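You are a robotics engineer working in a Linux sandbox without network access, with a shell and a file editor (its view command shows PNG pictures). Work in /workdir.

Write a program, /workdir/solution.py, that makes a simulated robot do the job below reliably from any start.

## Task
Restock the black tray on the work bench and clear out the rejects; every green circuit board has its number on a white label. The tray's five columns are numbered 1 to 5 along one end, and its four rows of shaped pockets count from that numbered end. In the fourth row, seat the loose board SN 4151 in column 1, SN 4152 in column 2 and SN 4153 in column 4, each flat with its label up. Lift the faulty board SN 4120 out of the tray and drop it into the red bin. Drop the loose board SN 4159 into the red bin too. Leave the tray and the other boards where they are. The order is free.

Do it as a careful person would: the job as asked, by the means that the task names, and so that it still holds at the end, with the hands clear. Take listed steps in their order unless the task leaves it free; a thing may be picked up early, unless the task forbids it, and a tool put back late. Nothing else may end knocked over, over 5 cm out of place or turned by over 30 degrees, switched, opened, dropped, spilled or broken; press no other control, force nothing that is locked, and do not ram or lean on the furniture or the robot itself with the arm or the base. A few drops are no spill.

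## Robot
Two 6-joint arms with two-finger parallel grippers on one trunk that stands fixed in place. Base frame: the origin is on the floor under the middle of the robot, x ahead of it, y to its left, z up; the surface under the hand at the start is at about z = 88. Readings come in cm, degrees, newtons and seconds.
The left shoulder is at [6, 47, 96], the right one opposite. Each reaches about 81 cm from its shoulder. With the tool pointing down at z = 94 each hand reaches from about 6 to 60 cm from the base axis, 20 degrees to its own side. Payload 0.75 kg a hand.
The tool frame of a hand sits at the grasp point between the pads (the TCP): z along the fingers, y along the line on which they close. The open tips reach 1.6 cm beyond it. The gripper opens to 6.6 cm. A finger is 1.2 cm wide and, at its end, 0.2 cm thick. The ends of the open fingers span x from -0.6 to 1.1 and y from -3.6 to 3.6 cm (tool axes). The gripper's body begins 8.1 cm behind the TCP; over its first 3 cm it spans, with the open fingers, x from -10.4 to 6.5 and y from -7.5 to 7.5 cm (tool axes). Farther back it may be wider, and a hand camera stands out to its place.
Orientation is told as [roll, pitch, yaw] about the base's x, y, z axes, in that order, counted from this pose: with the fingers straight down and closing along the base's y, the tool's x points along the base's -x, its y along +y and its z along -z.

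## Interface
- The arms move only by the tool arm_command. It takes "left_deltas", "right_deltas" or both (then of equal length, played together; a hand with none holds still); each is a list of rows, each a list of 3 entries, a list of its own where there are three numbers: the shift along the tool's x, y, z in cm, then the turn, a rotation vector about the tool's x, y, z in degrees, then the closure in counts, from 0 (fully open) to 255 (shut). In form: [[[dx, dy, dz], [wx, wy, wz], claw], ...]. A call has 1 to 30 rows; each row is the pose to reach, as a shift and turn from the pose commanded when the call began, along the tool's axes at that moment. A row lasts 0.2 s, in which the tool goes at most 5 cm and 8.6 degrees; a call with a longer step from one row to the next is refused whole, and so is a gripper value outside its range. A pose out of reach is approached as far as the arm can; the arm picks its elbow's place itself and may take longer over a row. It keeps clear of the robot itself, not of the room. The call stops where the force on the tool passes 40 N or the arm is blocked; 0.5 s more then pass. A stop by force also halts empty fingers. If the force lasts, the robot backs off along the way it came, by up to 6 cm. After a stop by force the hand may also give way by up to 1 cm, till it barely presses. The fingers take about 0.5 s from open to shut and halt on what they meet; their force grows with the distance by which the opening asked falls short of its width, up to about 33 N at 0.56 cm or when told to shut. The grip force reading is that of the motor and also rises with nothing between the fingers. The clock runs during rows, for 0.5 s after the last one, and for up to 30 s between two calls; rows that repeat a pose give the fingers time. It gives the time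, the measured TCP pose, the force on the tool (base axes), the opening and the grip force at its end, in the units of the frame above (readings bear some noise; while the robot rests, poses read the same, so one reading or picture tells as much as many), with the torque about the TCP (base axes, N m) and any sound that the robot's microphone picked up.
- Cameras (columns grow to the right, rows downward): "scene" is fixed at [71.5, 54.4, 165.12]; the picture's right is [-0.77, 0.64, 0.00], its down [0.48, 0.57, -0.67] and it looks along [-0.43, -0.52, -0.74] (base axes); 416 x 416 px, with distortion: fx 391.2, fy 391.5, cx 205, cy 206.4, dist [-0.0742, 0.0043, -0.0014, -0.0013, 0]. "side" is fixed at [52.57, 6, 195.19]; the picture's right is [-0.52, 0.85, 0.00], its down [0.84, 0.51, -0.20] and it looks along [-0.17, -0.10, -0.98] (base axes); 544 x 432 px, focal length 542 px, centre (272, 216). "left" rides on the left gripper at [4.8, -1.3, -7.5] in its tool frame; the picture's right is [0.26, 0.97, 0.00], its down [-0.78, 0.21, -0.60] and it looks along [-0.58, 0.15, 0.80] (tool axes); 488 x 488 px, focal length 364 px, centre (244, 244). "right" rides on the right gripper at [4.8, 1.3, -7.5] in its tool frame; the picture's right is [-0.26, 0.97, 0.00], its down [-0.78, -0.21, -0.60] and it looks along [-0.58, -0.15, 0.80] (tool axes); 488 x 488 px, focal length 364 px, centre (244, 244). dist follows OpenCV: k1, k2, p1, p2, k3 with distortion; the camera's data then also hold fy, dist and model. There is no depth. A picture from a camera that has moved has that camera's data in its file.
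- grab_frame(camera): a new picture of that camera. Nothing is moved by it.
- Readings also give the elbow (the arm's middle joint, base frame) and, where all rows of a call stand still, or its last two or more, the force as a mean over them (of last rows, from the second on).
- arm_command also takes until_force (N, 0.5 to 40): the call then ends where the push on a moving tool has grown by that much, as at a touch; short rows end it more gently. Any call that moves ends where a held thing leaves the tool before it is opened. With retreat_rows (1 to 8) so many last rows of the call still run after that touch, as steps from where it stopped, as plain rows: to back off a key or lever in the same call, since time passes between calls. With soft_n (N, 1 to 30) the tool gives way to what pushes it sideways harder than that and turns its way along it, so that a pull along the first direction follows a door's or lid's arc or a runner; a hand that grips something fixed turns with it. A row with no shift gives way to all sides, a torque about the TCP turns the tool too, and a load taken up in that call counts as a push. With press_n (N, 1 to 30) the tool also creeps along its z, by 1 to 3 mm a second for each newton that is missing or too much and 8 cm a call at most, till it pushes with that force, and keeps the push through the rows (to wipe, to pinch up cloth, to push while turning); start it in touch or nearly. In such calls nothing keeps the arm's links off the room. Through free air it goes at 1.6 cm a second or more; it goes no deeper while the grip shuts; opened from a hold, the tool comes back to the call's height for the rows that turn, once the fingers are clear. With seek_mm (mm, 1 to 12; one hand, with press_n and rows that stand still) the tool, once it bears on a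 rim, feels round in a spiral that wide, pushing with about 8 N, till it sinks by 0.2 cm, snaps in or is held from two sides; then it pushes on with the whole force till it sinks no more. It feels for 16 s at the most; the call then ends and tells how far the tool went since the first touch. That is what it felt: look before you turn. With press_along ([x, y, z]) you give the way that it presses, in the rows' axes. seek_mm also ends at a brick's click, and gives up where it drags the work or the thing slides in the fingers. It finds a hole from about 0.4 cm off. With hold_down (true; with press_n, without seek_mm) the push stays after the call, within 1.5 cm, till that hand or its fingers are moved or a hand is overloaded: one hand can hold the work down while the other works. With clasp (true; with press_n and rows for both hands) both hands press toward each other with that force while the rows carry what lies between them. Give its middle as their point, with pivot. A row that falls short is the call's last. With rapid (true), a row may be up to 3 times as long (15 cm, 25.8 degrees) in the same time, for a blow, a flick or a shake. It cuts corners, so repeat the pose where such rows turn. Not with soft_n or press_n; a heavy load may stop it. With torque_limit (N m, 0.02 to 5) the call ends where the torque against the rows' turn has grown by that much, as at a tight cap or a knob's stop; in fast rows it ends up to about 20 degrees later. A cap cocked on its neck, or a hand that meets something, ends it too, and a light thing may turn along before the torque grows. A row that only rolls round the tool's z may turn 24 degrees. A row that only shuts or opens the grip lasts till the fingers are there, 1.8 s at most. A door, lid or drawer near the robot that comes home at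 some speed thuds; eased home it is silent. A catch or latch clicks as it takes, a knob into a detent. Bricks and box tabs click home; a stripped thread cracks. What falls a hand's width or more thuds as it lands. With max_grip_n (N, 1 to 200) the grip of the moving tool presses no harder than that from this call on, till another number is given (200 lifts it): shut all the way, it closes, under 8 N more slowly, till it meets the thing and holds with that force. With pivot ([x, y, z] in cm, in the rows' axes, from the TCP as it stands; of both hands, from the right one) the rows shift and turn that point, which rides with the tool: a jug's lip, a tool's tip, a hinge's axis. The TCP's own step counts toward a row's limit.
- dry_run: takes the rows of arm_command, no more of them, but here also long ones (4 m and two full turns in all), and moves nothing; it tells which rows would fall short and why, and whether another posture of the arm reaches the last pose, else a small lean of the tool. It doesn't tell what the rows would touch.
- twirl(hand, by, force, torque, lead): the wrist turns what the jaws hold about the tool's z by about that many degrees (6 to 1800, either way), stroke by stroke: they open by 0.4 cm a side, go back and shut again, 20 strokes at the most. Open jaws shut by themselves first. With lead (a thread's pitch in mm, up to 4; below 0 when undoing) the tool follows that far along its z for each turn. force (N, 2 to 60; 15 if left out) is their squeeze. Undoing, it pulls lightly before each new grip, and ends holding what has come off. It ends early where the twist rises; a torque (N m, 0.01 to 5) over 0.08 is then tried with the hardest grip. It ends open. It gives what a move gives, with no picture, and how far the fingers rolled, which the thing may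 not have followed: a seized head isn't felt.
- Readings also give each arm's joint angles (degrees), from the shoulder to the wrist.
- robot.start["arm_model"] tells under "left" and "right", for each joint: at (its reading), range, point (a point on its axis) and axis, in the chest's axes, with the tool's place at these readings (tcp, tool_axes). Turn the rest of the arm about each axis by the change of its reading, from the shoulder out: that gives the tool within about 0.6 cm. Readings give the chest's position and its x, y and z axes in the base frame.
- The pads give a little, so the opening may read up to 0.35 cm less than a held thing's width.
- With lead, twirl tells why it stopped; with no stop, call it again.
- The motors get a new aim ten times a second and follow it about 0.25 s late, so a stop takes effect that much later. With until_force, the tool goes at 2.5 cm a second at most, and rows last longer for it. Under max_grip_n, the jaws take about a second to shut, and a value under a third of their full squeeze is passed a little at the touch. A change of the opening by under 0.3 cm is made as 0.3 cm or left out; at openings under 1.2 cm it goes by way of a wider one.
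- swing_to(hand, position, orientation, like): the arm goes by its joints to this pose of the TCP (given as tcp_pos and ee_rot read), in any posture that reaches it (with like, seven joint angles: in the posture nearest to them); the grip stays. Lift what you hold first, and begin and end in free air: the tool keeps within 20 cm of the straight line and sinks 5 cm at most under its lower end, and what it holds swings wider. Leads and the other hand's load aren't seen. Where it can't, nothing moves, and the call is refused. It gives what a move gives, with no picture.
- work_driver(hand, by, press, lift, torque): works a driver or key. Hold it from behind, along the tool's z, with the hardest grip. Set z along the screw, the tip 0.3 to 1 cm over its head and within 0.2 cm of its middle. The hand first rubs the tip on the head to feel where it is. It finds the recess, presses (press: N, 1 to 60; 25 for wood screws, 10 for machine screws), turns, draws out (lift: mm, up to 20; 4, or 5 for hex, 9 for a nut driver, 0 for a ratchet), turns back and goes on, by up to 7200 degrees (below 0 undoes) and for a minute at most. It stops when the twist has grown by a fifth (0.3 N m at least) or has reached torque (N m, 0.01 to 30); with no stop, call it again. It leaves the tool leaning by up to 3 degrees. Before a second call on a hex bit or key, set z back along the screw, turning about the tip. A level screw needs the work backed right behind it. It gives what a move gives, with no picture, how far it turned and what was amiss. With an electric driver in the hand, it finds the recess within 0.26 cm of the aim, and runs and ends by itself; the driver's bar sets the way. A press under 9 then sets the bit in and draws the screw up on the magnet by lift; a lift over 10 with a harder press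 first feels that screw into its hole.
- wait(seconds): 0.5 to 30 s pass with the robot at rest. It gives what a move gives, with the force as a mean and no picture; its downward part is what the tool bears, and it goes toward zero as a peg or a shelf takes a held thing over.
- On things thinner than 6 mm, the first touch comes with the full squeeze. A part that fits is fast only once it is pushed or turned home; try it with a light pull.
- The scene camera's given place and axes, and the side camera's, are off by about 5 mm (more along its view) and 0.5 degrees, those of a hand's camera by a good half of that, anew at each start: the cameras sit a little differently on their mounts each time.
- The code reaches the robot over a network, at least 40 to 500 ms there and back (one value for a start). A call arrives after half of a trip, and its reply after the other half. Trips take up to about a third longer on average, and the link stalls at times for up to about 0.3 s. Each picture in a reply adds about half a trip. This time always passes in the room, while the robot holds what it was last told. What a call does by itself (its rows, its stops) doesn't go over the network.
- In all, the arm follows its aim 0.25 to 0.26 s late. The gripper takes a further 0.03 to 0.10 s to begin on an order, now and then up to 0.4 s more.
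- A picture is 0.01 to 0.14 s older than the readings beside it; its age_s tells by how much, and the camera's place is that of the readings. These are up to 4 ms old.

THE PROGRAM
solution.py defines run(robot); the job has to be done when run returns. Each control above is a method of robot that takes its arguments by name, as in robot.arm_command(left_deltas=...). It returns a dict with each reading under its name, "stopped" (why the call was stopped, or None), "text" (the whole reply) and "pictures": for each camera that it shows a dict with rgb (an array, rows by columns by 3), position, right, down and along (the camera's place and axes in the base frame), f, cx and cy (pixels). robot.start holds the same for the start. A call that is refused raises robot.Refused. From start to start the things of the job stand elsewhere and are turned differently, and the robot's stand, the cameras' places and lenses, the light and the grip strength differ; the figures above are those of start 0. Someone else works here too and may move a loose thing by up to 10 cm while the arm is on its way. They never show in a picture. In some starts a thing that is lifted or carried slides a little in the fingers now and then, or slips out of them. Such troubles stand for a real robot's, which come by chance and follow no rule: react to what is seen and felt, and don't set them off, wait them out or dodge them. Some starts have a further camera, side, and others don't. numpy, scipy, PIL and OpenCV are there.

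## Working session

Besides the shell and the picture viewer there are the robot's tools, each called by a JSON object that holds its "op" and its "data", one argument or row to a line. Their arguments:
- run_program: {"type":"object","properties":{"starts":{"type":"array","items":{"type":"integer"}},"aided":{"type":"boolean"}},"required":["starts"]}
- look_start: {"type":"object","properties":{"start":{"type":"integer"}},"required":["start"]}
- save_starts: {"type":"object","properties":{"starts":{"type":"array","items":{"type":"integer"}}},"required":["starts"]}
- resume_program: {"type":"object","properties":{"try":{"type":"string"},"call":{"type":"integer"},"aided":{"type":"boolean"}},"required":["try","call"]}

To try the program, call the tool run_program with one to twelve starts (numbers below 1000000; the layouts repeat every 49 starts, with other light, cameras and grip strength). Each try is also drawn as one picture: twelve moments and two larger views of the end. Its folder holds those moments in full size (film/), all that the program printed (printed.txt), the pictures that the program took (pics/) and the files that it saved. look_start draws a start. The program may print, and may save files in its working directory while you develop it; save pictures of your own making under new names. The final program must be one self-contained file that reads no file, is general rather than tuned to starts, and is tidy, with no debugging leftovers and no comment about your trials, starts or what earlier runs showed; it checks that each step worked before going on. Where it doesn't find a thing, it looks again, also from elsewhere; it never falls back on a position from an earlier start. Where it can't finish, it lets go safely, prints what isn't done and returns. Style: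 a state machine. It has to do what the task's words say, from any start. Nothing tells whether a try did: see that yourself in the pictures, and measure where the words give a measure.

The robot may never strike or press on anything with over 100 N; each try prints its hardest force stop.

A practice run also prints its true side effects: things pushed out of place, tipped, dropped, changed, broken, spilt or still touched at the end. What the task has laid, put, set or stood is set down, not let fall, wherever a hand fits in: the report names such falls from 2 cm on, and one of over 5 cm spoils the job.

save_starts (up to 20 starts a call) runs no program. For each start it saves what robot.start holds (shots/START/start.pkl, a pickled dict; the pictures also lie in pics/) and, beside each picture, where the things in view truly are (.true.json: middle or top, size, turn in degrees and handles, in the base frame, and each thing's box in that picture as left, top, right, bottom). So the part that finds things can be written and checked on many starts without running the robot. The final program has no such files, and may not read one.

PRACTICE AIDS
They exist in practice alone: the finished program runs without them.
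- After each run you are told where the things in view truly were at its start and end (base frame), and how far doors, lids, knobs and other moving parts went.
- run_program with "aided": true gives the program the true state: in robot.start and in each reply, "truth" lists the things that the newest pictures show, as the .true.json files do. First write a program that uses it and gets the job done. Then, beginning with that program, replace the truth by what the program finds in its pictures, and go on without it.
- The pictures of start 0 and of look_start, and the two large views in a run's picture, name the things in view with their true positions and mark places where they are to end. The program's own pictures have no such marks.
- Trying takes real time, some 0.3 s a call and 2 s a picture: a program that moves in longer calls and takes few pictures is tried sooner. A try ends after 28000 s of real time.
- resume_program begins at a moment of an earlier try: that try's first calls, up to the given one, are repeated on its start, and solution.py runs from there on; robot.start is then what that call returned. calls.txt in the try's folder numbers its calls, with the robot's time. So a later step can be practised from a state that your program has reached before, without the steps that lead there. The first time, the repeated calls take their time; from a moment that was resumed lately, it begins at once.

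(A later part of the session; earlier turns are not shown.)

```bash
cd /workdir; for s in 99 105 130; do echo == $s; n=$(grep -n SETBACK runs/022_start$s/log.txt | head -1 | cut -d: -f1); sed -n "$((n-22)),$((n+22))p" runs/022_start$s/log.txt | grep -v "play n" | cut -c1-210; done; echo == 129; grep -E " bin " runs/022_start129/log.txt | cut -c1-120
```

```text
== 99
  96  237.3   p32 l tcp[39.41  4.56 99.59] op2.13 tray d[-0.05  0.05 -0.01] 0.07 sd[0.02 0.02 0.04] 
  96  237.3     watch True 4153 [42.81  5.79 91.2 ] rpy[0.5 0.2 1. ] d0.10 tip [-0.   -0.11  6.25] w0[ 2.8 -6.2 -0.2]
  96  237.3 INSPECT 4153
  99  245.6   p33 l tcp[51.55 29.72 99.34] op6.55 
  99  245.6     watch True 4159 [51.87 33.57 88.13] rpy[ 0.3 -0.1  1. ] d0.10 tip [ 1.1  -2.98  9.38] w4[ 0.4 18.6  0.3]
  99  245.6 PREPARE 4159
 102  255.0   p34 l tcp[ 42.29  29.49 111.97] op6.55 tray d[ 0.07 -0.12 -0.01] 0.30 sd[0.08 0.12 0.28] 
 102  255.0     bin True True [39.38 29.29] 90
 102  255.0     grip ('left', '5.6 2.69', '[0.   0.05 0.01] w0[11.8 -0.   0. ]', array([0.73, 2.  , 7.96, 6.19]))
 102  255.0 APPROACH 4159
 105  264.7   p35 l tcp[48.98 32.48 99.57] op6.55 
 105  264.7     watch True 4159 [51.9  33.62 88.18] rpy[0.4 0.2 0.9] d0.08 tip [-0.28  0.09  9.31] w0[11.6 -0.  -0.3]
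 106  267.5     regrip 5.6 2.69 [0.   0.05 0.01] w0[11.8 -0.   0. ] [0.81 2.25 8.01 6.03] in pocket [ 9.56 20.3  -3.17]
 106  267.5 TAKE 4159
 108  270.9   p36 l tcp[48.84 32.18 92.93] op2.66 
 108  270.9     watch False 4159 [51.9  33.62 88.18] rpy[0.4 0.2 0.9] d0.00 tip [ 0.06 -0.04  2.67] w0[12.2  0.2  0.1]
 108  270.9 SETBACK take the board is out of sight
 108  270.9 RECOVER 4159
 110  276.8 INSPECT 4159
 113  282.2   p37 l tcp[51.86 29.95 99.25] op6.55 
 113  282.2     watch False 4159 [51.9  33.62 88.18] rpy[0.4 0.2 0.9] d0.00 tip [ 0.88 -2.73  9.26] w4[-0.5 19.7  0.1]
 113  282.2     scan [((51.3, -27.7, 87.9), -1, 1, None), ((51.5, -40.0, 88.1), 84, 1, None), ((51.9, 33.6, 88.2), 1, 0, 4159)] [(3, 5), (3, 4), (4, 5), (4, 3), (4, 4)]
 113  282.2 SEEK 4159
 115  287.6   p38 l tcp[ 49.48  29.95 107.61] op6.55 tray d[0.1  0.03 0.02] 0.19 sd[0.06 0.06 0.11] 
 115  287.6     scan [((51.3, -27.7, 87.9), -1, 1, None), ((51.5, -40.0, 88.1), 84, 1, None), ((51.9, 33.6, 88.2), 1, 0, 4159)] [(3, 5), (3, 4), (4, 5), (4, 3), (4, 4), (2, 4), (2, 5)]
 115  287.6 SEEK 4159
 118  300.2   p39 l tcp[ 47.47  35.65 109.66] op6.55 
 118  300.2     scan [((51.3, -27.7, 87.9), -1, 1, None), ((51.5, -40.0, 88.1), 84, 1, None), ((51.9, 33.6, 88.2), 1, 0, 4159), ((53.3, 42.7, 88.2), 3, 0, None)] [(3, 5), (3, 4), (4, 5), (4, 3), (4, 4), (2, 4),
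 118  300.2 INSPECT 4159
 121  311.9   p40 l tcp[53.36 38.8  99.22] op6.55 
 121  311.9     watch True None [53.4  42.76 88.15] rpy[ 0.  -0.   2.7] d0.13 tip [ 1.24 -2.82  9.23] w4[-0.1 19.9  0.1]
== 105
 165  377.3 CARRY_TO_POCKET 4151
 168  385.6   p51 r tcp[ 41.31 -17.86  99.92] op1.58 tray d[ 0.02  0.01 -0.  ] 0.19 sd[0.03 0.03 0.08] tip@board[ 0.01 -0.03 -0.04] w0[-0.  -0.8  0.1] 
 168  385.6 LINE_UP 4151
 172  391.8   p52 r tcp[ 41.64 -18.09  96.19] op1.58 tray d[-0.05  0.02  0.03] 0.11 sd[0.02 0.02 0.08] tip@board[ 0.02 -0.03 -0.04] w0[-0.  -0.7  0. ] 
 172  391.8     errors h3.20 mean [-0.05 -0.09 -0.29] max [0.05 0.1  0.38] zmin -0.38
 177  398.7   p53 r tcp[ 41.79 -17.91  94.99] op1.58 tray d[-0.01 -0.01  0.02] 0.08 sd[0.02 0.03 0.08] tip@board[ 0.02 -0.03 -0.06] w0[-0.2 -0.7  0. ] 
 177  398.7     errors h1.75 mean [ 0.06  0.05 -0.16] max [0.08 0.08 0.25] zmin -0.25
 177  398.7 INSERT 4151
 177  398.7     errors h0.00 mean [0.06 0.05 1.59] max [0.08 0.08 1.7 ] zmin 1.50
 180  402.5   p54 r tcp[ 41.82 -17.91  93.86] op1.58 tip@board[ 0.13 -0.04 -0.14] w0[  0.5 -14.5  -0.3] 
 180  402.5     errors h0.00 mean [0.14 0.23 0.68] max [0.17 0.35 1.61] zmin 0.17
 180  402.5 SETBACK insert the board has met the rim of the pocket
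 180  402.5 RECOVER 4151
 180  402.5 LIFT 4151
 182  405.4   p55 r tcp[ 41.61 -18.12  94.86] op1.58 tray d[ 0.01 -0.01 -0.01] 0.05 sd[0.02 0.02 0.07] tip@board[ 0.15 -0.03 -0.16] w0[  0.5 -14.8  -0.3] 
 182  405.4 CARRY_TO_POCKET 4151
 186  413.0   p56 r tcp[ 50.12 -23.16 102.48] op1.58 tray d[ 0.02 -0.1  -0.14] 0.32 sd[0.04 0.04 0.15] tip@board[ 0.14 -0.04 -0.15] w0[  0.4 -14.8  -0.2] 
 188  417.3   p57 r tcp[ 41.77 -17.73  99.96] op1.58 tip@board[ 0.13 -0.04 -0.15] w0[  0.5 -14.7  -0.2] 
 188  417.3 LINE_UP 4151
 192  423.5   p58 r tcp[ 41.77 -17.84  96.17] op1.58 tip@board[ 0.15 -0.03 -0.17] w0[  0.3 -14.8  -0.2] 
 192  423.5     errors h3.20 mean [ 0.01  0.01 -0.12] max [0.01 0.01 0.16] zmin -0.16
== 130
  47  124.1 PEER 
  51  134.0   p19 l tcp[55.16 20.45 99.08] op1.54 
  51  134.0     watch True 4153 [54.64 19.25 88.31] rpy[0.2 0.7 0.3] d0.09 tip [-4.37 -2.05  8.72] w3[-3.5  6.7  0.1]
  53  136.8   p20 l tcp[55.24 20.66 92.78] op1.54 
  53  136.8     watch False 4153 [54.64 19.25 88.31] rpy[0.2 0.7 0.3] d0.00 tip [-4.37 -2.33  2.37] w3[-0.3  1.2 -0.3]
  54  139.7 PREPARE 4153
  54  139.7     grip ('left', '2.5 2.96', '[ 0.   -0.01  0.  ] w0[ -1.3 -19.3  -0.2]', array([2.73, 2.8 , 6.33, 5.5 ]))
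  59  151.2   p21 l tcp[ 37.27   6.56 105.73] op6.59 tray d[ 0.04  0.05 -0.27] 0.18 sd[0.04 0.03 0.05] 
  61  154.4   p22 l tcp[41.78 -0.01 99.98] op6.59 tray d[ 0.01 -0.05  0.11] 0.15 sd[0.03 0.04 0.05] 
  61  154.4     green 0.0
  61  154.4 APPROACH 4153
  63  158.7   p23 l tcp[51.31 18.39 98.88] op6.59 tray d[-0.12 -0.03  0.16] 0.12 sd[0.06 0.09 0.09] 
  63  158.7     watch False 4153 [54.64 19.25 88.31] rpy[0.2 0.7 0.3] d0.00 tip [ 0.1  -0.04  8.39] w0[ -0.5 -19.7  -0.1]
  63  158.7 SETBACK approach the board is no longer where it was
  63  158.7 RECOVER 4153
  64  161.3 INSPECT 4153
  66  164.7   p24 l tcp[ 49.87  18.82 100.05] op6.59 tray d[ 0.02  0.07 -0.02] 0.10 sd[0.04 0.05 0.06] 
  66  164.7     watch False 4153 [54.64 19.25 88.31] rpy[0.2 0.7 0.3] d0.00 tip [-1.12 -0.92  9.74] w0[-20.2   7.9   3.6]
  66  164.7     scan [((57.7, -34.1, 88.2), 2, 0, None), ((43.1, -37.9, 88.1), -21, 0, None), ((54.5, 28.2, 88.3), 0, 0, None), ((54.6, 19.3, 88.3), 0, 1, 4153), ((50.1, 21.3, 88.3), -1, 1, 4153)] [(3, 5), (4, 
  66  164.7 SEEK 4153
  69  172.1   p25 l tcp[ 43.48  21.94 110.22] op6.59 tray d[-0.06 -0.04 -0.12] 0.05 sd[0.04 0.05 0.07] 
  69  172.1     scan [((57.7, -34.1, 88.2), 2, 0, None), ((43.1, -37.9, 88.1), -21, 0, None), ((54.5, 28.2, 88.3), 0, 0, None), ((54.6, 19.3, 88.3), 0, 1, 4153), ((50.0, 21.3, 88.3), -1, 0, 4153)] [(3, 5), (4, 
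  69  172.1 INSPECT 4153
  71  179.6   p26 l tcp[ 48.12  19.08 100.24] op6.59 tray d[0.08 0.01 0.11] 0.14 sd[0.04 0.05 0.08] 
  71  179.6     watch True 4153 [50.09 21.25 88.35] rpy[ 0.   0.3 -0.5] d0.14 tip [0.47 1.64 9.94] w0[-8.4 15.2  1.3]
  71  179.6 PREPARE 4153
  71  179.6     grip ('left', '24.2 2.45', '[0.   0.01 0.11] w0[ 10.  -23.3   2.1]', array([0.19, 2.23, 5.21, 7.29]))
  73  184.6   p27 l tcp[ 37.52   6.51 105.19] op6.59 tray d[ 0.05  0.06 -0.19] 0.09 sd[0.04 0.03 0.05] 
  75  188.3   p28 l tcp[ 42.26   0.02 100.1 ] op6.59 tray d[-0.06 -0.02  0.06] 0.16 sd[0.04 0.05 0.07] 
== 129
  38  100.7     bin True True [29.46 15.26] 90
 196  428.8     bin True True [28.4  21.71] 90
 245  539.8     bin True True [28.29 21.69] 90
```

{"op": "run_program", "data": {
  "starts": [147,149,151,152,155,156,159,160,162,163,164,165]
}}

```text
start 147: the program ran to its end; ended at 519 s after 255 calls; force stops 0; side effects: none; picture: runs/023_start147/film.png
truly, at the start (base frame, cm): circuit board middle [47.9, -28.1, 88.7], turned 88.0 degrees; bench tray pocket D1 top [32.6, -15.1, 91.1], turned 90.0 degrees; circuit board middle [40.4, -39.2, 88.7], turned 119.0 degrees; bench tray pocket D2 top [32.6, -7.8, 91.2], turned 90.0 degrees; circuit board middle [42.0, 25.6, 88.7], turned 90.0 degrees; bench tray pocket D4 top [32.6, 6.9, 91.3], turned 90.0 degrees; circuit board middle [32.6, 14.3, 92.0], turned 90.0 degrees; rework bin middle [29.5, 30.6, 91.0], turned -90.0 degrees; circuit board middle [42.0, 34.6, 88.7], turned 90.0 degrees; circuit board middle [32.6, -0.4, 91.9], turned 89.0 degrees; circuit board middle [43.9, -7.8, 91.9], turned 90.0 degrees; circuit board middle [43.8, 14.2, 92.0], turned 90.0 degrees; circuit board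 middle [43.8, 6.9, 92.0], turned 90.0 degrees; bench tray middle [50.0, -0.4, 91.9], turned 90.0 degrees; circuit board middle [55.0, -15.1, 91.8], turned 89.0 degrees; circuit board middle [55.0, -0.4, 91.9], turned 90.0 degrees
truly, at the end (base frame, cm): circuit board middle [32.6, -15.1, 91.8], turned 89.0 degrees; bench tray pocket D1 top [32.6, -15.1, 91.1], turned 90.0 degrees; circuit board middle [32.6, -7.8, 91.9], turned 89.0 degrees; bench tray pocket D2 top [32.6, -7.8, 91.2], turned 90.0 degrees; circuit board middle [32.6, 6.9, 92.0], turned 90.0 degrees; bench tray pocket D4 top [32.6, 6.9, 91.3], turned 90.0 degrees; circuit board middle [29.6, 30.9, 90.3], turned 179.0 degrees; rework bin middle [29.5, 30.6, 91.0], turned -90.0 degrees; circuit board middle [29.6, 29.2, 89.1], turned -1.0 degrees; white near button middle [29.4, -53.0, 90.4], slid to -0.0 (shut 0.0, open 0.4); drive switch middle [39.5, -53.5, 90.9], turned to 0.0 degrees (shut 0.0, open 90.0); black far button middle [29.4, -58.0, 90.4], slid to -0.0 (shut 0.0, open 0.4); green start button middle [54.5, 44.0, 96.1], slid to -0.0 (shut 0.0, open 0.4); clamp switch middle [39.5, -61.0, 90.9], turned to 0.0 degrees (shut 0.0, open 90.0); tester power switch middle [54.7, 26.0, 96.6], turned to 0.0 degrees (shut 0.0, open 90.0); red stop button middle [30.5, -69.5, 91.8], slid to 0.0 (shut 0.0, open 0.7)
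truly, parts that move: green start button slides from 0 (shut) to 4 (open) mm: -0 at the start, -0 to -0 on the way, -0 at the end; tester power switch turns from 0 (shut) to 90 (open) degrees: 0 at the start, 0 to 0 on the way, 0 at the end; white near button slides from 0 (shut) to 4 (open) mm: -0 at the start, -0 to -0 on the way, -0 at the end; drive switch turns from 0 (shut) to 90 (open) degrees: 0 at the start, 0 to 0 on the way, 0 at the end; black far button slides from 0 (shut) to 4 (open) mm: -0 at the start, -0 to -0 on the way, -0 at the end; clamp switch turns from 0 (shut) to 90 (open) degrees: 0 at the start, 0 to 0 on the way, 0 at the end; red stop button slides from 0 (shut) to 7 (open) mm: 0 at the start, 0 to 0 on the way, 0 at the end
Setback in drop: the board is not seen in the bin
The job is done.
pics 81 calls 255 sim 519 real 725

start 149: the program ran to its end; ended at 749 s after 338 calls; force stops 0; side effects: none; picture: runs/023_start149/film.png
truly, at the start (base frame, cm): circuit board middle [48.3, -38.3, 88.7], turned 59.0 degrees; bench tray pocket D1 top [35.6, -16.7, 91.1], turned 90.0 degrees; circuit board middle [35.7, -37.4, 88.7], turned -85.0 degrees; bench tray pocket D2 top [35.6, -9.4, 91.1], turned 90.0 degrees; circuit board middle [45.0, 24.0, 88.7], turned 90.0 degrees; bench tray pocket D4 top [35.6, 5.3, 91.1], turned 90.0 degrees; circuit board middle [35.6, 12.7, 91.8], turned 90.0 degrees; rework bin middle [32.5, 29.0, 91.0], turned -90.0 degrees; circuit board middle [45.0, 33.0, 88.7], turned 90.0 degrees; circuit board middle [35.6, -2.0, 91.8], turned 90.0 degrees; circuit board middle [46.8, -9.4, 91.8], turned 90.0 degrees; circuit board middle [46.8, 12.7, 91.8], turned 90.0 degrees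; circuit board middle [46.8, 5.4, 91.8], turned 90.0 degrees; bench tray middle [53.0, -2.0, 91.7], turned 90.0 degrees; circuit board middle [58.0, -2.0, 91.8], turned 90.0 degrees; circuit board middle [58.0, -16.7, 91.8], turned 89.0 degrees
truly, at the end (base frame, cm): circuit board middle [35.7, -16.6, 91.8], turned 90.0 degrees; bench tray pocket D1 top [35.6, -16.7, 91.1], turned 90.0 degrees; circuit board middle [35.7, -9.4, 91.8], turned 90.0 degrees; bench tray pocket D2 top [35.6, -9.4, 91.1], turned 90.0 degrees; circuit board middle [35.7, 5.4, 91.8], turned 90.0 degrees; bench tray pocket D4 top [35.6, 5.3, 91.1], turned 90.0 degrees; circuit board middle [30.8, 37.4, 90.3], turned 180.0 degrees; rework bin middle [30.9, 36.7, 91.0], turned -90.0 degrees; circuit board middle [31.0, 37.5, 89.1], turned 178.0 degrees; white near button middle [29.4, -48.0, 90.4], slid to -0.0 (shut 0.0, open 0.4); drive switch middle [39.5, -48.5, 90.9], turned to 0.0 degrees (shut 0.0, open 90.0); black far button middle [29.4, -53.0, 90.4], slid to -0.0 (shut 0.0, open 0.4); clamp switch middle [39.5, -56.0, 90.9], turned to 0.0 degrees (shut 0.0, open 90.0); green start button middle [54.5, 49.0, 96.1], slid to -0.0 (shut 0.0, open 0.4); tester power switch middle [54.7, 31.0, 96.6], turned to 0.0 degrees (shut 0.0, open 90.0); red stop button middle [30.5, -64.5, 91.8], slid to 0.0 (shut 0.0, open 0.7)
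truly, parts that move: green start button slides from 0 (shut) to 4 (open) mm: -0 at the start, -0 to -0 on the way, -0 at the end; tester power switch turns from 0 (shut) to 90 (open) degrees: 0 at the start, 0 to 0 on the way, 0 at the end; white near button slides from 0 (shut) to 4 (open) mm: -0 at the start, -0 to -0 on the way, -0 at the end; drive switch turns from 0 (shut) to 90 (open) degrees: 0 at the start, 0 to 0 on the way, 0 at the end; black far button slides from 0 (shut) to 4 (open) mm: -0 at the start, -0 to -0 on the way, -0 at the end; clamp switch turns from 0 (shut) to 90 (open) degrees: 0 at the start, 0 to 0 on the way, 0 at the end; red air valve turns from 0 (shut) to 90 (open) degrees: 0 at the start, 0 to 0 on the way, 0 at the end; red stop button slides from 0 (shut) to 7 (open) mm: 0 at the start, 0 to 0 on the way, 0 at the end
The job is done.
pics 94 calls 338 sim 749 real 1126

start 151: the program ran to its end; ended at 638 s after 304 calls; force stops 0; side effects: none; picture: runs/023_start151/film.png
truly, at the start (base frame, cm): circuit board middle [45.9, -24.5, 88.7], turned 81.0 degrees; bench tray pocket D1 top [37.6, -11.6, 91.1], turned 90.0 degrees; circuit board middle [49.2, -34.0, 88.7], turned 71.0 degrees; bench tray pocket D2 top [37.6, -4.3, 91.1], turned 90.0 degrees; circuit board middle [47.0, 29.1, 88.7], turned 90.0 degrees; bench tray pocket D4 top [37.6, 10.4, 91.1], turned 90.0 degrees; circuit board middle [37.6, 17.8, 91.8], turned 90.0 degrees; rework bin middle [33.2, 37.0, 91.0], turned 108.0 degrees; circuit board middle [47.0, 38.1, 88.7], turned 90.0 degrees; white near button middle [34.4, -48.0, 90.4], slid to -0.0 (shut 0.0, open 0.4); circuit board middle [37.6, 3.1, 91.8], turned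 90.0 degrees; black far button middle [34.4, -53.0, 90.4], slid to -0.0 (shut 0.0, open 0.4); drive switch middle [44.5, -48.5, 90.9], turned to 0.0 degrees (shut 0.0, open 90.0); clamp switch middle [44.5, -56.0, 90.9], turned to 0.0 degrees (shut 0.0, open 90.0); red stop button middle [35.5, -64.5, 91.8], slid to 0.0 (shut 0.0, open 0.7); circuit board middle [48.8, 10.5, 91.8], turned 90.0 degrees
truly, at the end (base frame, cm): circuit board middle [37.7, -11.6, 91.8], turned 90.0 degrees; bench tray pocket D1 top [37.6, -11.6, 91.1], turned 90.0 degrees; circuit board middle [37.7, -4.2, 91.8], turned 89.0 degrees; bench tray pocket D2 top [37.6, -4.3, 91.1], turned 90.0 degrees; circuit board middle [37.6, 10.4, 91.8], turned 90.0 degrees; bench tray pocket D4 top [37.6, 10.4, 91.1], turned 90.0 degrees; circuit board middle [33.0, 37.3, 90.2], turned -162.0 degrees; rework bin middle [33.2, 37.0, 91.0], turned 108.0 degrees; circuit board middle [33.5, 36.0, 89.1], turned 18.0 degrees; white near button middle [34.4, -48.0, 90.4], slid to -0.0 (shut 0.0, open 0.4); black far button middle [34.4, -53.0, 90.4], slid to -0.0 (shut 0.0, open 0.4); drive switch middle [44.5, -48.5, 90.9], turned to 0.0 degrees (shut 0.0, open 90.0); clamp switch middle [44.5, -56.0, 90.9], turned to 0.0 degrees (shut 0.0, open 90.0); red stop button middle [35.5, -64.5, 91.8], slid to 0.0 (shut 0.0, open 0.7); green start button middle [59.5, 49.0, 96.1], slid to -0.0 (shut 0.0, open 0.4); tester power switch middle [59.7, 31.0, 96.6], turned to 0.0 degrees (shut 0.0, open 90.0)
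truly, parts that move: white near button slides from 0 (shut) to 4 (open) mm: -0 at the start, -0 to -0 on the way, -0 at the end; black far button slides from 0 (shut) to 4 (open) mm: -0 at the start, -0 to -0 on the way, -0 at the end; drive switch turns from 0 (shut) to 90 (open) degrees: 0 at the start, 0 to 0 on the way, 0 at the end; clamp switch turns from 0 (shut) to 90 (open) degrees: 0 at the start, 0 to 0 on the way, 0 at the end; red stop button slides from 0 (shut) to 7 (open) mm: 0 at the start, 0 to 0 on the way, 0 at the end; green start button slides from 0 (shut) to 4 (open) mm: -0 at the start, -0 to -0 on the way, -0 at the end; tester power switch turns from 0 (shut) to 90 (open) degrees: 0 at the start, 0 to 0 on the way, 0 at the end
Setback in take: the board is out of sight
The job is done.
pics 92 calls 304 sim 638 real 892

start 152: the program ran to its end; ended at 612 s after 292 calls; force stops 0; side effects: none; picture: runs/023_start152/film.png
truly, at the start (base frame, cm): circuit board middle [47.1, -28.5, 88.7], turned -36.0 degrees; bench tray pocket D1 top [32.6, -14.9, 91.1], turned 90.0 degrees; circuit board middle [29.0, -35.2, 88.7], turned -105.0 degrees; bench tray pocket D2 top [32.6, -7.6, 91.2], turned 90.0 degrees; circuit board middle [42.0, 26.1, 88.7], turned 90.0 degrees; bench tray pocket D4 top [32.6, 7.1, 91.3], turned 90.0 degrees; circuit board middle [32.6, 14.6, 92.0], turned 90.0 degrees; rework bin middle [28.8, 31.7, 91.0], turned -101.0 degrees; circuit board middle [42.0, 35.1, 88.7], turned 90.0 degrees; circuit board middle [32.6, -0.1, 91.9], turned 89.0 degrees; circuit board middle [43.8, 14.6, 92.0], turned 90.0 degrees; circuit board middle [43.8, -7.4, 91.9], turned 90.0 degrees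; circuit board middle [43.8, 7.2, 92.0], turned 90.0 degrees; tester power switch middle [54.7, 26.0, 96.6], turned to 0.0 degrees (shut 0.0, open 90.0); circuit board middle [55.0, 14.5, 92.0], turned 90.0 degrees; bench tray middle [50.0, -0.3, 91.9], turned 90.0 degrees
truly, at the end (base frame, cm): circuit board middle [32.4, -14.9, 91.8], turned 90.0 degrees; bench tray pocket D1 top [32.4, -15.0, 91.1], turned 90.0 degrees; circuit board middle [32.6, -7.6, 91.9], turned 90.0 degrees; bench tray pocket D2 top [32.4, -7.6, 91.2], turned 90.0 degrees; circuit board middle [32.6, 7.0, 92.0], turned 90.0 degrees; bench tray pocket D4 top [32.4, 7.1, 91.3], turned 90.0 degrees; circuit board middle [29.0, 32.1, 90.3], turned 170.0 degrees; rework bin middle [28.8, 31.7, 91.0], turned -101.0 degrees; circuit board middle [29.9, 31.1, 89.1], turned -14.0 degrees; white near button middle [29.4, -53.0, 90.4], slid to -0.0 (shut 0.0, open 0.4); drive switch middle [39.5, -53.5, 90.9], turned to 0.0 degrees (shut 0.0, open 90.0); black far button middle [29.4, -58.0, 90.4], slid to -0.0 (shut 0.0, open 0.4); green start button middle [54.5, 44.0, 96.1], slid to -0.0 (shut 0.0, open 0.4); clamp switch middle [39.5, -61.0, 90.9], turned to 0.0 degrees (shut 0.0, open 90.0); tester power switch middle [54.7, 26.0, 96.6], turned to 0.0 degrees (shut 0.0, open 90.0); red stop button middle [30.5, -69.5, 91.8], slid to 0.0 (shut 0.0, open 0.7)
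truly, parts that move: tester power switch turns from 0 (shut) to 90 (open) degrees: 0 at the start, 0 to 0 on the way, 0 at the end; green start button slides from 0 (shut) to 4 (open) mm: -0 at the start, -0 to -0 on the way, -0 at the end; white near button slides from 0 (shut) to 4 (open) mm: -0 at the start, -0 to -0 on the way, -0 at the end; drive switch turns from 0 (shut) to 90 (open) degrees: 0 at the start, 0 to 0 on the way, 0 at the end; black far button slides from 0 (shut) to 4 (open) mm: -0 at the start, -0 to -0 on the way, -0 at the end; clamp switch turns from 0 (shut) to 90 (open) degrees: 0 at the start, 0 to 0 on the way, 0 at the end; red stop button slides from 0 (shut) to 7 (open) mm: 0 at the start, 0 to 0 on the way, 0 at the end
The job is done.
pics 83 calls 292 sim 612 real 824

start 155: the program ran to its end; ended at 618 s after 293 calls; force stops 0; side effects: none; picture: runs/023_start155/film.png
truly, at the start (base frame, cm): circuit board middle [43.1, -29.3, 88.7], turned -96.0 degrees; bench tray pocket D1 top [32.6, -17.2, 91.1], turned 90.0 degrees; circuit board middle [39.4, -41.5, 88.7], turned -67.0 degrees; bench tray pocket D2 top [32.6, -9.9, 91.1], turned 90.0 degrees; circuit board middle [42.0, 23.5, 88.7], turned 90.0 degrees; bench tray pocket D4 top [32.6, 4.8, 91.1], turned 90.0 degrees; circuit board middle [32.6, 12.2, 91.8], turned 90.0 degrees; rework bin middle [29.5, 28.5, 91.0], turned -90.0 degrees; circuit board middle [42.0, 32.5, 88.7], turned 90.0 degrees; circuit board middle [32.6, -2.5, 91.8], turned 90.0 degrees; circuit board middle [43.8, 12.2, 91.8], turned 90.0 degrees; circuit board middle [43.8, -9.9, 91.8], turned 90.0 degrees; circuit board middle [43.8, 4.9, 91.8], turned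 90.0 degrees; bench tray middle [50.0, -2.5, 91.7], turned 90.0 degrees; circuit board middle [55.0, 12.2, 91.8], turned 90.0 degrees; circuit board middle [55.0, 4.9, 91.8], turned 90.0 degrees
truly, at the end (base frame, cm): circuit board middle [32.6, -17.2, 91.8], turned 90.0 degrees; bench tray pocket D1 top [32.5, -17.2, 91.1], turned 90.0 degrees; circuit board middle [32.5, -9.9, 91.8], turned 90.0 degrees; bench tray pocket D2 top [32.5, -9.9, 91.1], turned 90.0 degrees; circuit board middle [32.6, 4.8, 91.8], turned 90.0 degrees; bench tray pocket D4 top [32.5, 4.8, 91.1], turned 90.0 degrees; circuit board middle [31.6, 29.2, 89.9], turned 171.0 degrees; rework bin middle [29.5, 28.5, 91.0], turned -90.0 degrees; circuit board middle [29.1, 27.2, 89.1], turned -1.0 degrees; white near button middle [29.4, -53.0, 90.4], slid to -0.0 (shut 0.0, open 0.4); drive switch middle [39.5, -53.5, 90.9], turned to 0.0 degrees (shut 0.0, open 90.0); black far button middle [29.4, -58.0, 90.4], slid to -0.0 (shut 0.0, open 0.4); green start button middle [54.5, 44.0, 96.1], slid to -0.0 (shut 0.0, open 0.4); clamp switch middle [39.5, -61.0, 90.9], turned to 0.0 degrees (shut 0.0, open 90.0); tester power switch middle [54.7, 26.0, 96.6], turned to 0.0 degrees (shut 0.0, open 90.0); red stop button middle [30.5, -69.5, 91.8], slid to 0.0 (shut 0.0, open 0.7)
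truly, parts that move: green start button slides from 0 (shut) to 4 (open) mm: -0 at the start, -0 to -0 on the way, -0 at the end; tester power switch turns from 0 (shut) to 90 (open) degrees: 0 at the start, 0 to 0 on the way, 0 at the end; white near button slides from 0 (shut) to 4 (open) mm: -0 at the start, -0 to -0 on the way, -0 at the end; drive switch turns from 0 (shut) to 90 (open) degrees: 0 at the start, 0 to 0 on the way, 0 at the end; black far button slides from 0 (shut) to 4 (open) mm: -0 at the start, -0 to -0 on the way, -0 at the end; clamp switch turns from 0 (shut) to 90 (open) degrees: 0 at the start, 0 to 0 on the way, 0 at the end; red stop button slides from 0 (shut) to 7 (open) mm: 0 at the start, 0 to 0 on the way, 0 at the end
The job is done.
pics 85 calls 293 sim 618 real 838

start 156: the program ran to its end; ended at 750 s after 360 calls; force stops 0; side effects: none; picture: runs/023_start156/film.png
truly, at the start (base frame, cm): circuit board middle [43.0, -30.6, 88.7], turned 90.0 degrees; bench tray pocket D1 top [32.6, -19.3, 91.1], turned 90.0 degrees; circuit board middle [30.8, -40.5, 88.7], turned 92.0 degrees; bench tray pocket D2 top [32.6, -12.0, 91.1], turned 90.0 degrees; circuit board middle [42.0, 21.4, 88.7], turned 90.0 degrees; bench tray pocket D4 top [32.6, 2.7, 91.1], turned 90.0 degrees; circuit board middle [32.6, 10.1, 91.8], turned 90.0 degrees; rework bin middle [29.5, 26.4, 91.0], turned -90.0 degrees; circuit board middle [42.0, 30.4, 88.7], turned 90.0 degrees; circuit board middle [32.6, -4.6, 91.8], turned 90.0 degrees; circuit board middle [43.8, 10.1, 91.8], turned 90.0 degrees; circuit board middle [43.8, -12.0, 91.8], turned 90.0 degrees; circuit board middle [43.8, 2.8, 91.8], turned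 90.0 degrees; bench tray middle [50.0, -4.6, 91.7], turned 90.0 degrees; circuit board middle [55.0, 10.1, 91.8], turned 90.0 degrees; circuit board middle [55.0, -4.6, 91.8], turned 90.0 degrees
truly, at the end (base frame, cm): circuit board middle [32.6, -19.0, 91.8], turned 90.0 degrees; bench tray pocket D1 top [32.5, -19.2, 91.1], turned 90.0 degrees; circuit board middle [32.6, -11.8, 91.8], turned 89.0 degrees; bench tray pocket D2 top [32.5, -11.9, 91.1], turned 90.0 degrees; circuit board middle [32.5, 2.8, 91.8], turned 90.0 degrees; bench tray pocket D4 top [32.5, 2.8, 91.1], turned 90.0 degrees; circuit board middle [30.5, 29.9, 90.3], turned 179.0 degrees; rework bin middle [30.3, 29.3, 91.0], turned -91.0 degrees; circuit board middle [31.4, 29.4, 89.1], turned -2.0 degrees; white near button middle [29.4, -53.0, 90.4], slid to -0.0 (shut 0.0, open 0.4); drive switch middle [39.5, -53.5, 90.9], turned to 0.0 degrees (shut 0.0, open 90.0); black far button middle [29.4, -58.0, 90.4], slid to -0.0 (shut 0.0, open 0.4); green start button middle [54.5, 44.0, 96.1], slid to -0.0 (shut 0.0, open 0.4); clamp switch middle [39.5, -61.0, 90.9], turned to 0.0 degrees (shut 0.0, open 90.0); tester power switch middle [54.7, 26.0, 96.6], turned to 0.0 degrees (shut 0.0, open 90.0); circuit board middle [43.8, -11.9, 91.8], turned 90.0 degrees
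truly, parts that move: green start button slides from 0 (shut) to 4 (open) mm: -0 at the start, -0 to -0 on the way, -0 at the end; tester power switch turns from 0 (shut) to 90 (open) degrees: 0 at the start, 0 to 0 on the way, 0 at the end; white near button slides from 0 (shut) to 4 (open) mm: -0 at the start, -0 to -0 on the way, -0 at the end; drive switch turns from 0 (shut) to 90 (open) degrees: 0 at the start, 0 to 0 on the way, 0 at the end; black far button slides from 0 (shut) to 4 (open) mm: -0 at the start, -0 to -0 on the way, -0 at the end; clamp switch turns from 0 (shut) to 90 (open) degrees: 0 at the start, 0 to 0 on the way, 0 at the end; tester lid turns from 0 (shut) to 100 (open) degrees: 100 at the start, 100 to 100 on the way, 100 at the end; red stop button slides from 0 (shut) to 7 (open) mm: 0 at the start, 0 to 0 on the way, 0 at the end
Setback in carry_to_pocket: the left arm was stopped: stopped in row 7 (left hand): the held thing left the tool; the commanded pose is now the measured one
The job is done.
pics 102 calls 360 sim 750 real 1109

start 159: the program ran to its end; ended at 677 s after 321 calls; force stops 0; side effects: none; picture: runs/023_start159/film.png
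truly, at the start (base frame, cm): circuit board middle [40.4, -36.0, 88.7], turned 86.0 degrees; bench tray pocket D1 top [37.6, -23.3, 91.1], turned 90.0 degrees; circuit board middle [38.8, -46.2, 88.7], turned -161.0 degrees; bench tray pocket D2 top [37.6, -16.0, 91.1], turned 90.0 degrees; circuit board middle [47.0, 17.4, 88.7], turned 90.0 degrees; bench tray pocket D4 top [37.6, -1.3, 91.1], turned 90.0 degrees; circuit board middle [37.6, 6.1, 91.8], turned 90.0 degrees; rework bin middle [34.5, 22.4, 91.0], turned -90.0 degrees; circuit board middle [47.0, 26.4, 88.7], turned 90.0 degrees; circuit board middle [37.6, -8.6, 91.8], turned 90.0 degrees; circuit board middle [48.8, 6.1, 91.8], turned 90.0 degrees; circuit board middle [48.8, -1.2, 91.8], turned 90.0 degrees; circuit board middle [48.8, -16.0, 91.8], turned 90.0 degrees; tester power switch middle [59.7, 21.0, 96.6], turned to 0.0 degrees (shut 0.0, open 90.0); circuit board middle [60.0, 6.1, 91.8], turned 90.0 degrees; circuit board middle [60.0, -1.2, 91.8], turned 90.0 degrees
truly, at the end (base frame, cm): circuit board middle [37.6, -23.3, 91.8], turned 90.0 degrees; bench tray pocket D1 top [37.5, -23.3, 91.1], turned 90.0 degrees; circuit board middle [37.6, -16.0, 91.8], turned 90.0 degrees; bench tray pocket D2 top [37.5, -16.0, 91.1], turned 90.0 degrees; circuit board middle [37.6, -1.4, 91.8], turned 89.0 degrees; bench tray pocket D4 top [37.6, -1.3, 91.1], turned 90.0 degrees; circuit board middle [34.4, 23.0, 90.3], turned 179.0 degrees; rework bin middle [34.5, 22.4, 91.0], turned -90.0 degrees; circuit board middle [34.5, 21.4, 89.1], turned -2.0 degrees; white near button middle [34.4, -58.0, 90.4], slid to -0.0 (shut 0.0, open 0.4); drive switch middle [44.5, -58.5, 90.9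], turned to 0.0 degrees (shut 0.0, open 90.0); black far button middle [34.4, -63.0, 90.4], slid to -0.0 (shut 0.0, open 0.4); green start button middle [59.5, 39.0, 96.1], slid to -0.0 (shut 0.0, open 0.4); clamp switch middle [44.5, -66.0, 90.9], turned to 0.0 degrees (shut 0.0, open 90.0); circuit board middle [48.8, -16.0, 91.8], turned 90.0 degrees; tester power switch middle [59.7, 21.0, 96.6], turned to 0.0 degrees (shut 0.0, open 90.0)
truly, parts that move: tester power switch turns from 0 (shut) to 90 (open) degrees: 0 at the start, 0 to 0 on the way, 0 at the end; green start button slides from 0 (shut) to 4 (open) mm: -0 at the start, -0 to -0 on the way, -0 at the end; white near button slides from 0 (shut) to 4 (open) mm: -0 at the start, -0 to -0 on the way, -0 at the end; drive switch turns from 0 (shut) to 90 (open) degrees: 0 at the start, 0 to 0 on the way, 0 at the end; black far button slides from 0 (shut) to 4 (open) mm: -0 at the start, -0 to -0 on the way, -0 at the end; clamp switch turns from 0 (shut) to 90 (open) degrees: 0 at the start, 0 to 0 on the way, 0 at the end; red stop button slides from 0 (shut) to 7 (open) mm: 0 at the start, 0 to 0 on the way, 0 at the end
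Setback in drop: the board is not seen in the bin
Setback in lift: the left arm was stopped: stopped in row 8 (left hand): the held thing left the tool; the commanded pose is now the measured one
The job is done.
pics 96 calls 321 sim 677 real 908

start 160: the program ran to its end; ended at 752 s after 389 calls; force stops 0; side effects: none; picture: runs/023_start160/film.png
truly, at the start (base frame, cm): circuit board middle [43.0, -29.6, 88.7], turned 90.0 degrees; bench tray pocket D1 top [32.6, -18.3, 91.1], turned 90.0 degrees; circuit board middle [43.0, -39.3, 88.7], turned 110.0 degrees; bench tray pocket D2 top [32.6, -11.0, 91.1], turned 90.0 degrees; circuit board middle [42.0, 22.4, 88.7], turned 90.0 degrees; bench tray pocket D4 top [32.6, 3.7, 91.1], turned 90.0 degrees; circuit board middle [32.6, 11.1, 91.8], turned 90.0 degrees; rework bin middle [28.7, 30.4, 91.0], turned -77.0 degrees; circuit board middle [42.0, 31.4, 88.7], turned 90.0 degrees; circuit board middle [32.6, -3.6, 91.8], turned 90.0 degrees; circuit board middle [43.8, 11.1, 91.8], turned 90.0 degrees; circuit board middle [43.9, -11.0, 91.8], turned 90.0 degrees; circuit board middle [43.8, 3.8, 91.8], turned 90.0 degrees; bench tray middle [50.0, -3.6, 91.7], turned 90.0 degrees; circuit board middle [55.0, 11.1, 91.8], turned 90.0 degrees; tester power switch middle [54.7, 26.0, 96.6], turned to 0.0 degrees (shut 0.0, open 90.0)
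truly, at the end (base frame, cm): circuit board middle [32.4, -18.3, 91.8], turned 90.0 degrees; bench tray pocket D1 top [32.3, -18.4, 91.1], turned 90.0 degrees; circuit board middle [32.3, -10.9, 91.8], turned 89.0 degrees; bench tray pocket D2 top [32.3, -11.0, 91.1], turned 90.0 degrees; circuit board middle [32.5, 3.7, 91.8], turned 90.0 degrees; bench tray pocket D4 top [32.3, 3.7, 91.1], turned 90.0 degrees; circuit board middle [28.7, 31.0, 90.3], turned -166.0 degrees; rework bin middle [28.7, 30.4, 91.0], turned -77.0 degrees; circuit board middle [29.8, 30.3, 89.1], turned 11.0 degrees; white near button middle [29.4, -53.0, 90.4], slid to -0.0 (shut 0.0, open 0.4); drive switch middle [39.5, -53.5, 90.9], turned to 0.0 degrees (shut 0.0, open 90.0); black far button middle [29.4, -58.0, 90.4], slid to -0.0 (shut 0.0, open 0.4); green start button middle [54.5, 44.0, 96.1], slid to -0.0 (shut 0.0, open 0.4); clamp switch middle [39.5, -61.0, 90.9], turned to 0.0 degrees (shut 0.0, open 90.0); tester power switch middle [54.7, 26.0, 96.6], turned to 0.0 degrees (shut 0.0, open 90.0); red stop button middle [30.5, -69.5, 91.8], slid to 0.0 (shut 0.0, open 0.7)
truly, parts that move: tester power switch turns from 0 (shut) to 90 (open) degrees: 0 at the start, 0 to 0 on the way, 0 at the end; green start button slides from 0 (shut) to 4 (open) mm: -0 at the start, -0 to -0 on the way, -0 at the end; white near button slides from 0 (shut) to 4 (open) mm: -0 at the start, -0 to -0 on the way, -0 at the end; drive switch turns from 0 (shut) to 90 (open) degrees: 0 at the start, 0 to 0 on the way, 0 at the end; black far button slides from 0 (shut) to 4 (open) mm: -0 at the start, -0 to -0 on the way, -0 at the end; clamp switch turns from 0 (shut) to 90 (open) degrees: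 0 at the start, 0 to 0 on the way, 0 at the end; red stop button slides from 0 (shut) to 7 (open) mm: 0 at the start, 0 to 0 on the way, 0 at the end
Setback in line_up: the board does not line up with the pocket
Setback in insert: the board is held in a way that does not suit the pocket
Setback in carry_to_bin: the left arm was stopped: stopped in row 11 (left hand): the held thing left the tool; the commanded pose is now the measured one
The job is done.
pics 118 calls 389 sim 752 real 1180

start 162: the program ran to its end; ended at 605 s after 282 calls; force stops 0; side effects: none; picture: runs/023_start162/film.png
truly, at the start (base frame, cm): circuit board middle [46.5, -38.1, 88.7], turned 16.0 degrees; bench tray pocket D1 top [32.6, -18.9, 91.1], turned 90.0 degrees; circuit board middle [28.2, -39.4, 88.7], turned -165.0 degrees; bench tray pocket D2 top [32.6, -11.6, 91.1], turned 90.0 degrees; circuit board middle [42.0, 21.8, 88.7], turned 90.0 degrees; bench tray pocket D4 top [32.6, 3.1, 91.1], turned 90.0 degrees; circuit board middle [32.6, 10.5, 91.8], turned 90.0 degrees; rework bin middle [29.5, 26.8, 91.0], turned -90.0 degrees; circuit board middle [42.0, 30.8, 88.7], turned 90.0 degrees; circuit board middle [32.6, -4.2, 91.8], turned 90.0 degrees; circuit board middle [43.8, -11.6, 91.8], turned 90.0 degrees; circuit board middle [43.8, 10.5, 91.8], turned 90.0 degrees; circuit board middle [43.8, 3.2, 91.8], turned 90.0 degrees; circuit board middle [55.0, -18.9, 91.8], turned 89.0 degrees; bench tray middle [50.0, -4.2, 91.7], turned 90.0 degrees; circuit board middle [55.0, -4.2, 91.8], turned 90.0 degrees
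truly, at the end (base frame, cm): circuit board middle [32.6, -18.9, 91.8], turned 90.0 degrees; bench tray pocket D1 top [32.5, -18.9, 91.1], turned 90.0 degrees; circuit board middle [32.6, -11.5, 91.8], turned 89.0 degrees; bench tray pocket D2 top [32.5, -11.6, 91.1], turned 90.0 degrees; circuit board middle [32.6, 3.1, 91.8], turned 90.0 degrees; bench tray pocket D4 top [32.5, 3.1, 91.1], turned 90.0 degrees; circuit board middle [29.6, 27.0, 90.2], turned 180.0 degrees; rework bin middle [29.5, 26.8, 91.0], turned -90.0 degrees; circuit board middle [29.0, 25.8, 89.1], turned 0.0 degrees; white near button middle [29.4, -53.0, 90.4], slid to -0.0 (shut 0.0, open 0.4); drive switch middle [39.5, -53.5, 90.9], turned to 0.0 degrees (shut 0.0, open 90.0); black far button middle [29.4, -58.0, 90.4], slid to -0.0 (shut 0.0, open 0.4); green start button middle [54.5, 44.0, 96.1], slid to -0.0 (shut 0.0, open 0.4); clamp switch middle [39.5, -61.0, 90.9], turned to 0.0 degrees (shut 0.0, open 90.0); tester power switch middle [54.7, 26.0, 96.6], turned to 0.0 degrees (shut 0.0, open 90.0); red stop button middle [30.5, -69.5, 91.8], slid to 0.0 (shut 0.0, open 0.7)
truly, parts that move: tester power switch turns from 0 (shut) to 90 (open) degrees: 0 at the start, 0 to 0 on the way, 0 at the end; green start button slides from 0 (shut) to 4 (open) mm: -0 at the start, -0 to -0 on the way, -0 at the end; white near button slides from 0 (shut) to 4 (open) mm: -0 at the start, -0 to -0 on the way, -0 at the end; drive switch turns from 0 (shut) to 90 (open) degrees: 0 at the start, 0 to 0 on the way, 0 at the end; black far button slides from 0 (shut) to 4 (open) mm: -0 at the start, -0 to -0 on the way, -0 at the end; clamp switch turns from 0 (shut) to 90 (open) degrees: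 0 at the start, 0 to 0 on the way, 0 at the end; red stop button slides from 0 (shut) to 7 (open) mm: 0 at the start, 0 to 0 on the way, 0 at the end
The job is done.
pics 88 calls 282 sim 605 real 771

start 163: the program ran to its end; ended at 706 s after 331 calls; force stops 0; side effects: none; picture: runs/023_start163/film.png
truly, at the start (base frame, cm): circuit board middle [43.0, -31.0, 88.7], turned 90.0 degrees; bench tray pocket D1 top [32.6, -19.7, 91.1], turned 90.0 degrees; circuit board middle [29.6, -48.0, 88.7], turned -165.0 degrees; bench tray pocket D2 top [32.6, -12.4, 91.2], turned 90.0 degrees; circuit board middle [42.0, 21.0, 88.7], turned 90.0 degrees; bench tray pocket D4 top [32.6, 2.3, 91.3], turned 90.0 degrees; circuit board middle [32.6, 9.6, 92.0], turned 90.0 degrees; rework bin middle [29.1, 35.2, 91.0], turned -85.0 degrees; circuit board middle [42.0, 30.0, 88.7], turned 90.0 degrees; circuit board middle [32.6, -5.0, 91.9], turned 90.0 degrees; circuit board middle [43.9, -12.4, 91.9], turned 90.0 degrees; circuit board middle [43.8, 9.6, 92.0], turned 90.0 degrees; circuit board middle [43.8, 2.3, 92.0], turned 90.0 degrees; circuit board middle [55.0, -19.7, 91.8], turned 89.0 degrees; bench tray middle [50.0, -5.1, 91.9], turned 90.0 degrees; circuit board middle [55.0, -5.0, 91.9], turned 90.0 degrees
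truly, at the end (base frame, cm): circuit board middle [32.7, -19.7, 91.8], turned 89.0 degrees; bench tray pocket D1 top [32.6, -19.8, 91.1], turned 90.0 degrees; circuit board middle [32.7, -12.5, 91.9], turned 90.0 degrees; bench tray pocket D2 top [32.6, -12.4, 91.2], turned 90.0 degrees; circuit board middle [32.8, 2.2, 92.0], turned 90.0 degrees; bench tray pocket D4 top [32.6, 2.3, 91.3], turned 90.0 degrees; circuit board middle [30.3, 38.7, 89.5], turned -178.0 degrees; rework bin middle [30.3, 38.1, 91.0], turned -84.0 degrees; circuit board middle [30.3, 35.6, 89.1], turned 84.0 degrees; white near button middle [29.4, -58.0, 90.4], slid to -0.0 (shut 0.0, open 0.4); drive switch middle [39.5, -58.5, 90.9], turned to 0.0 degrees (shut 0.0, open 90.0); green start button middle [54.5, 39.0, 96.1], slid to -0.0 (shut 0.0, open 0.4); black far button middle [29.4, -63.0, 90.4], slid to -0.0 (shut 0.0, open 0.4); clamp switch middle [39.5, -66.0, 90.9], turned to 0.0 degrees (shut 0.0, open 90.0); tester power switch middle [54.7, 21.0, 96.6], turned to 0.0 degrees (shut 0.0, open 90.0); circuit board middle [43.8, -12.4, 91.9], turned 90.0 degrees
truly, parts that move: green start button slides from 0 (shut) to 4 (open) mm: -0 at the start, -0 to -0 on the way, -0 at the end; white near button slides from 0 (shut) to 4 (open) mm: -0 at the start, -0 to -0 on the way, -0 at the end; drive switch turns from 0 (shut) to 90 (open) degrees: 0 at the start, 0 to 0 on the way, 0 at the end; black far button slides from 0 (shut) to 4 (open) mm: -0 at the start, -0 to -0 on the way, -0 at the end; clamp switch turns from 0 (shut) to 90 (open) degrees: 0 at the start, 0 to 0 on the way, 0 at the end; tester power switch turns from 0 (shut) to 90 (open) degrees: 0 at the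 start, 0 to 0 on the way, 0 at the end; red stop button slides from 0 (shut) to 7 (open) mm: 0 at the start, 0 to 0 on the way, 0 at the end
Setback in carry_to_bin: the left arm was stopped: stopped in row 7 (left hand): the held thing left the tool; the commanded pose is now the measured one
Setback in carry_to_pocket: the right arm was stopped: stopped in row 8 (right hand): the held thing left the tool; the commanded pose is now the measured one
Setback in take: a finger has met something
The job is done.
pics 100 calls 331 sim 706 real 1007

start 164: the program ran to its end; ended at 577 s after 290 calls; force stops 0; side effects: none; picture: runs/023_start164/film.png
truly, at the start (base frame, cm): circuit board middle [44.7, -30.6, 88.7], turned -90.0 degrees; bench tray pocket D1 top [32.6, -18.8, 91.1], turned 90.0 degrees; circuit board middle [31.4, -31.5, 88.7], turned 93.0 degrees; bench tray pocket D2 top [32.6, -11.5, 91.1], turned 90.0 degrees; circuit board middle [42.0, 21.9, 88.7], turned 90.0 degrees; bench tray pocket D4 top [32.6, 3.2, 91.1], turned 90.0 degrees; circuit board middle [32.6, 10.6, 91.8], turned 90.0 degrees; rework bin middle [29.5, 26.9, 91.0], turned -90.0 degrees; circuit board middle [42.0, 30.9, 88.7], turned 90.0 degrees; circuit board middle [32.6, -4.1, 91.8], turned 90.0 degrees; circuit board middle [43.8, 10.6, 91.8], turned 90.0 degrees; circuit board middle [43.8, -11.5, 91.8], turned 90.0 degrees; circuit board middle [43.8, 3.3, 91.8], turned 90.0 degrees; tester power switch middle [54.7, 26.0, 96.6], turned to 0.0 degrees (shut 0.0, open 90.0); circuit board middle [55.0, 10.6, 91.8], turned 90.0 degrees; bench tray middle [50.0, -4.1, 91.7], turned 90.0 degrees
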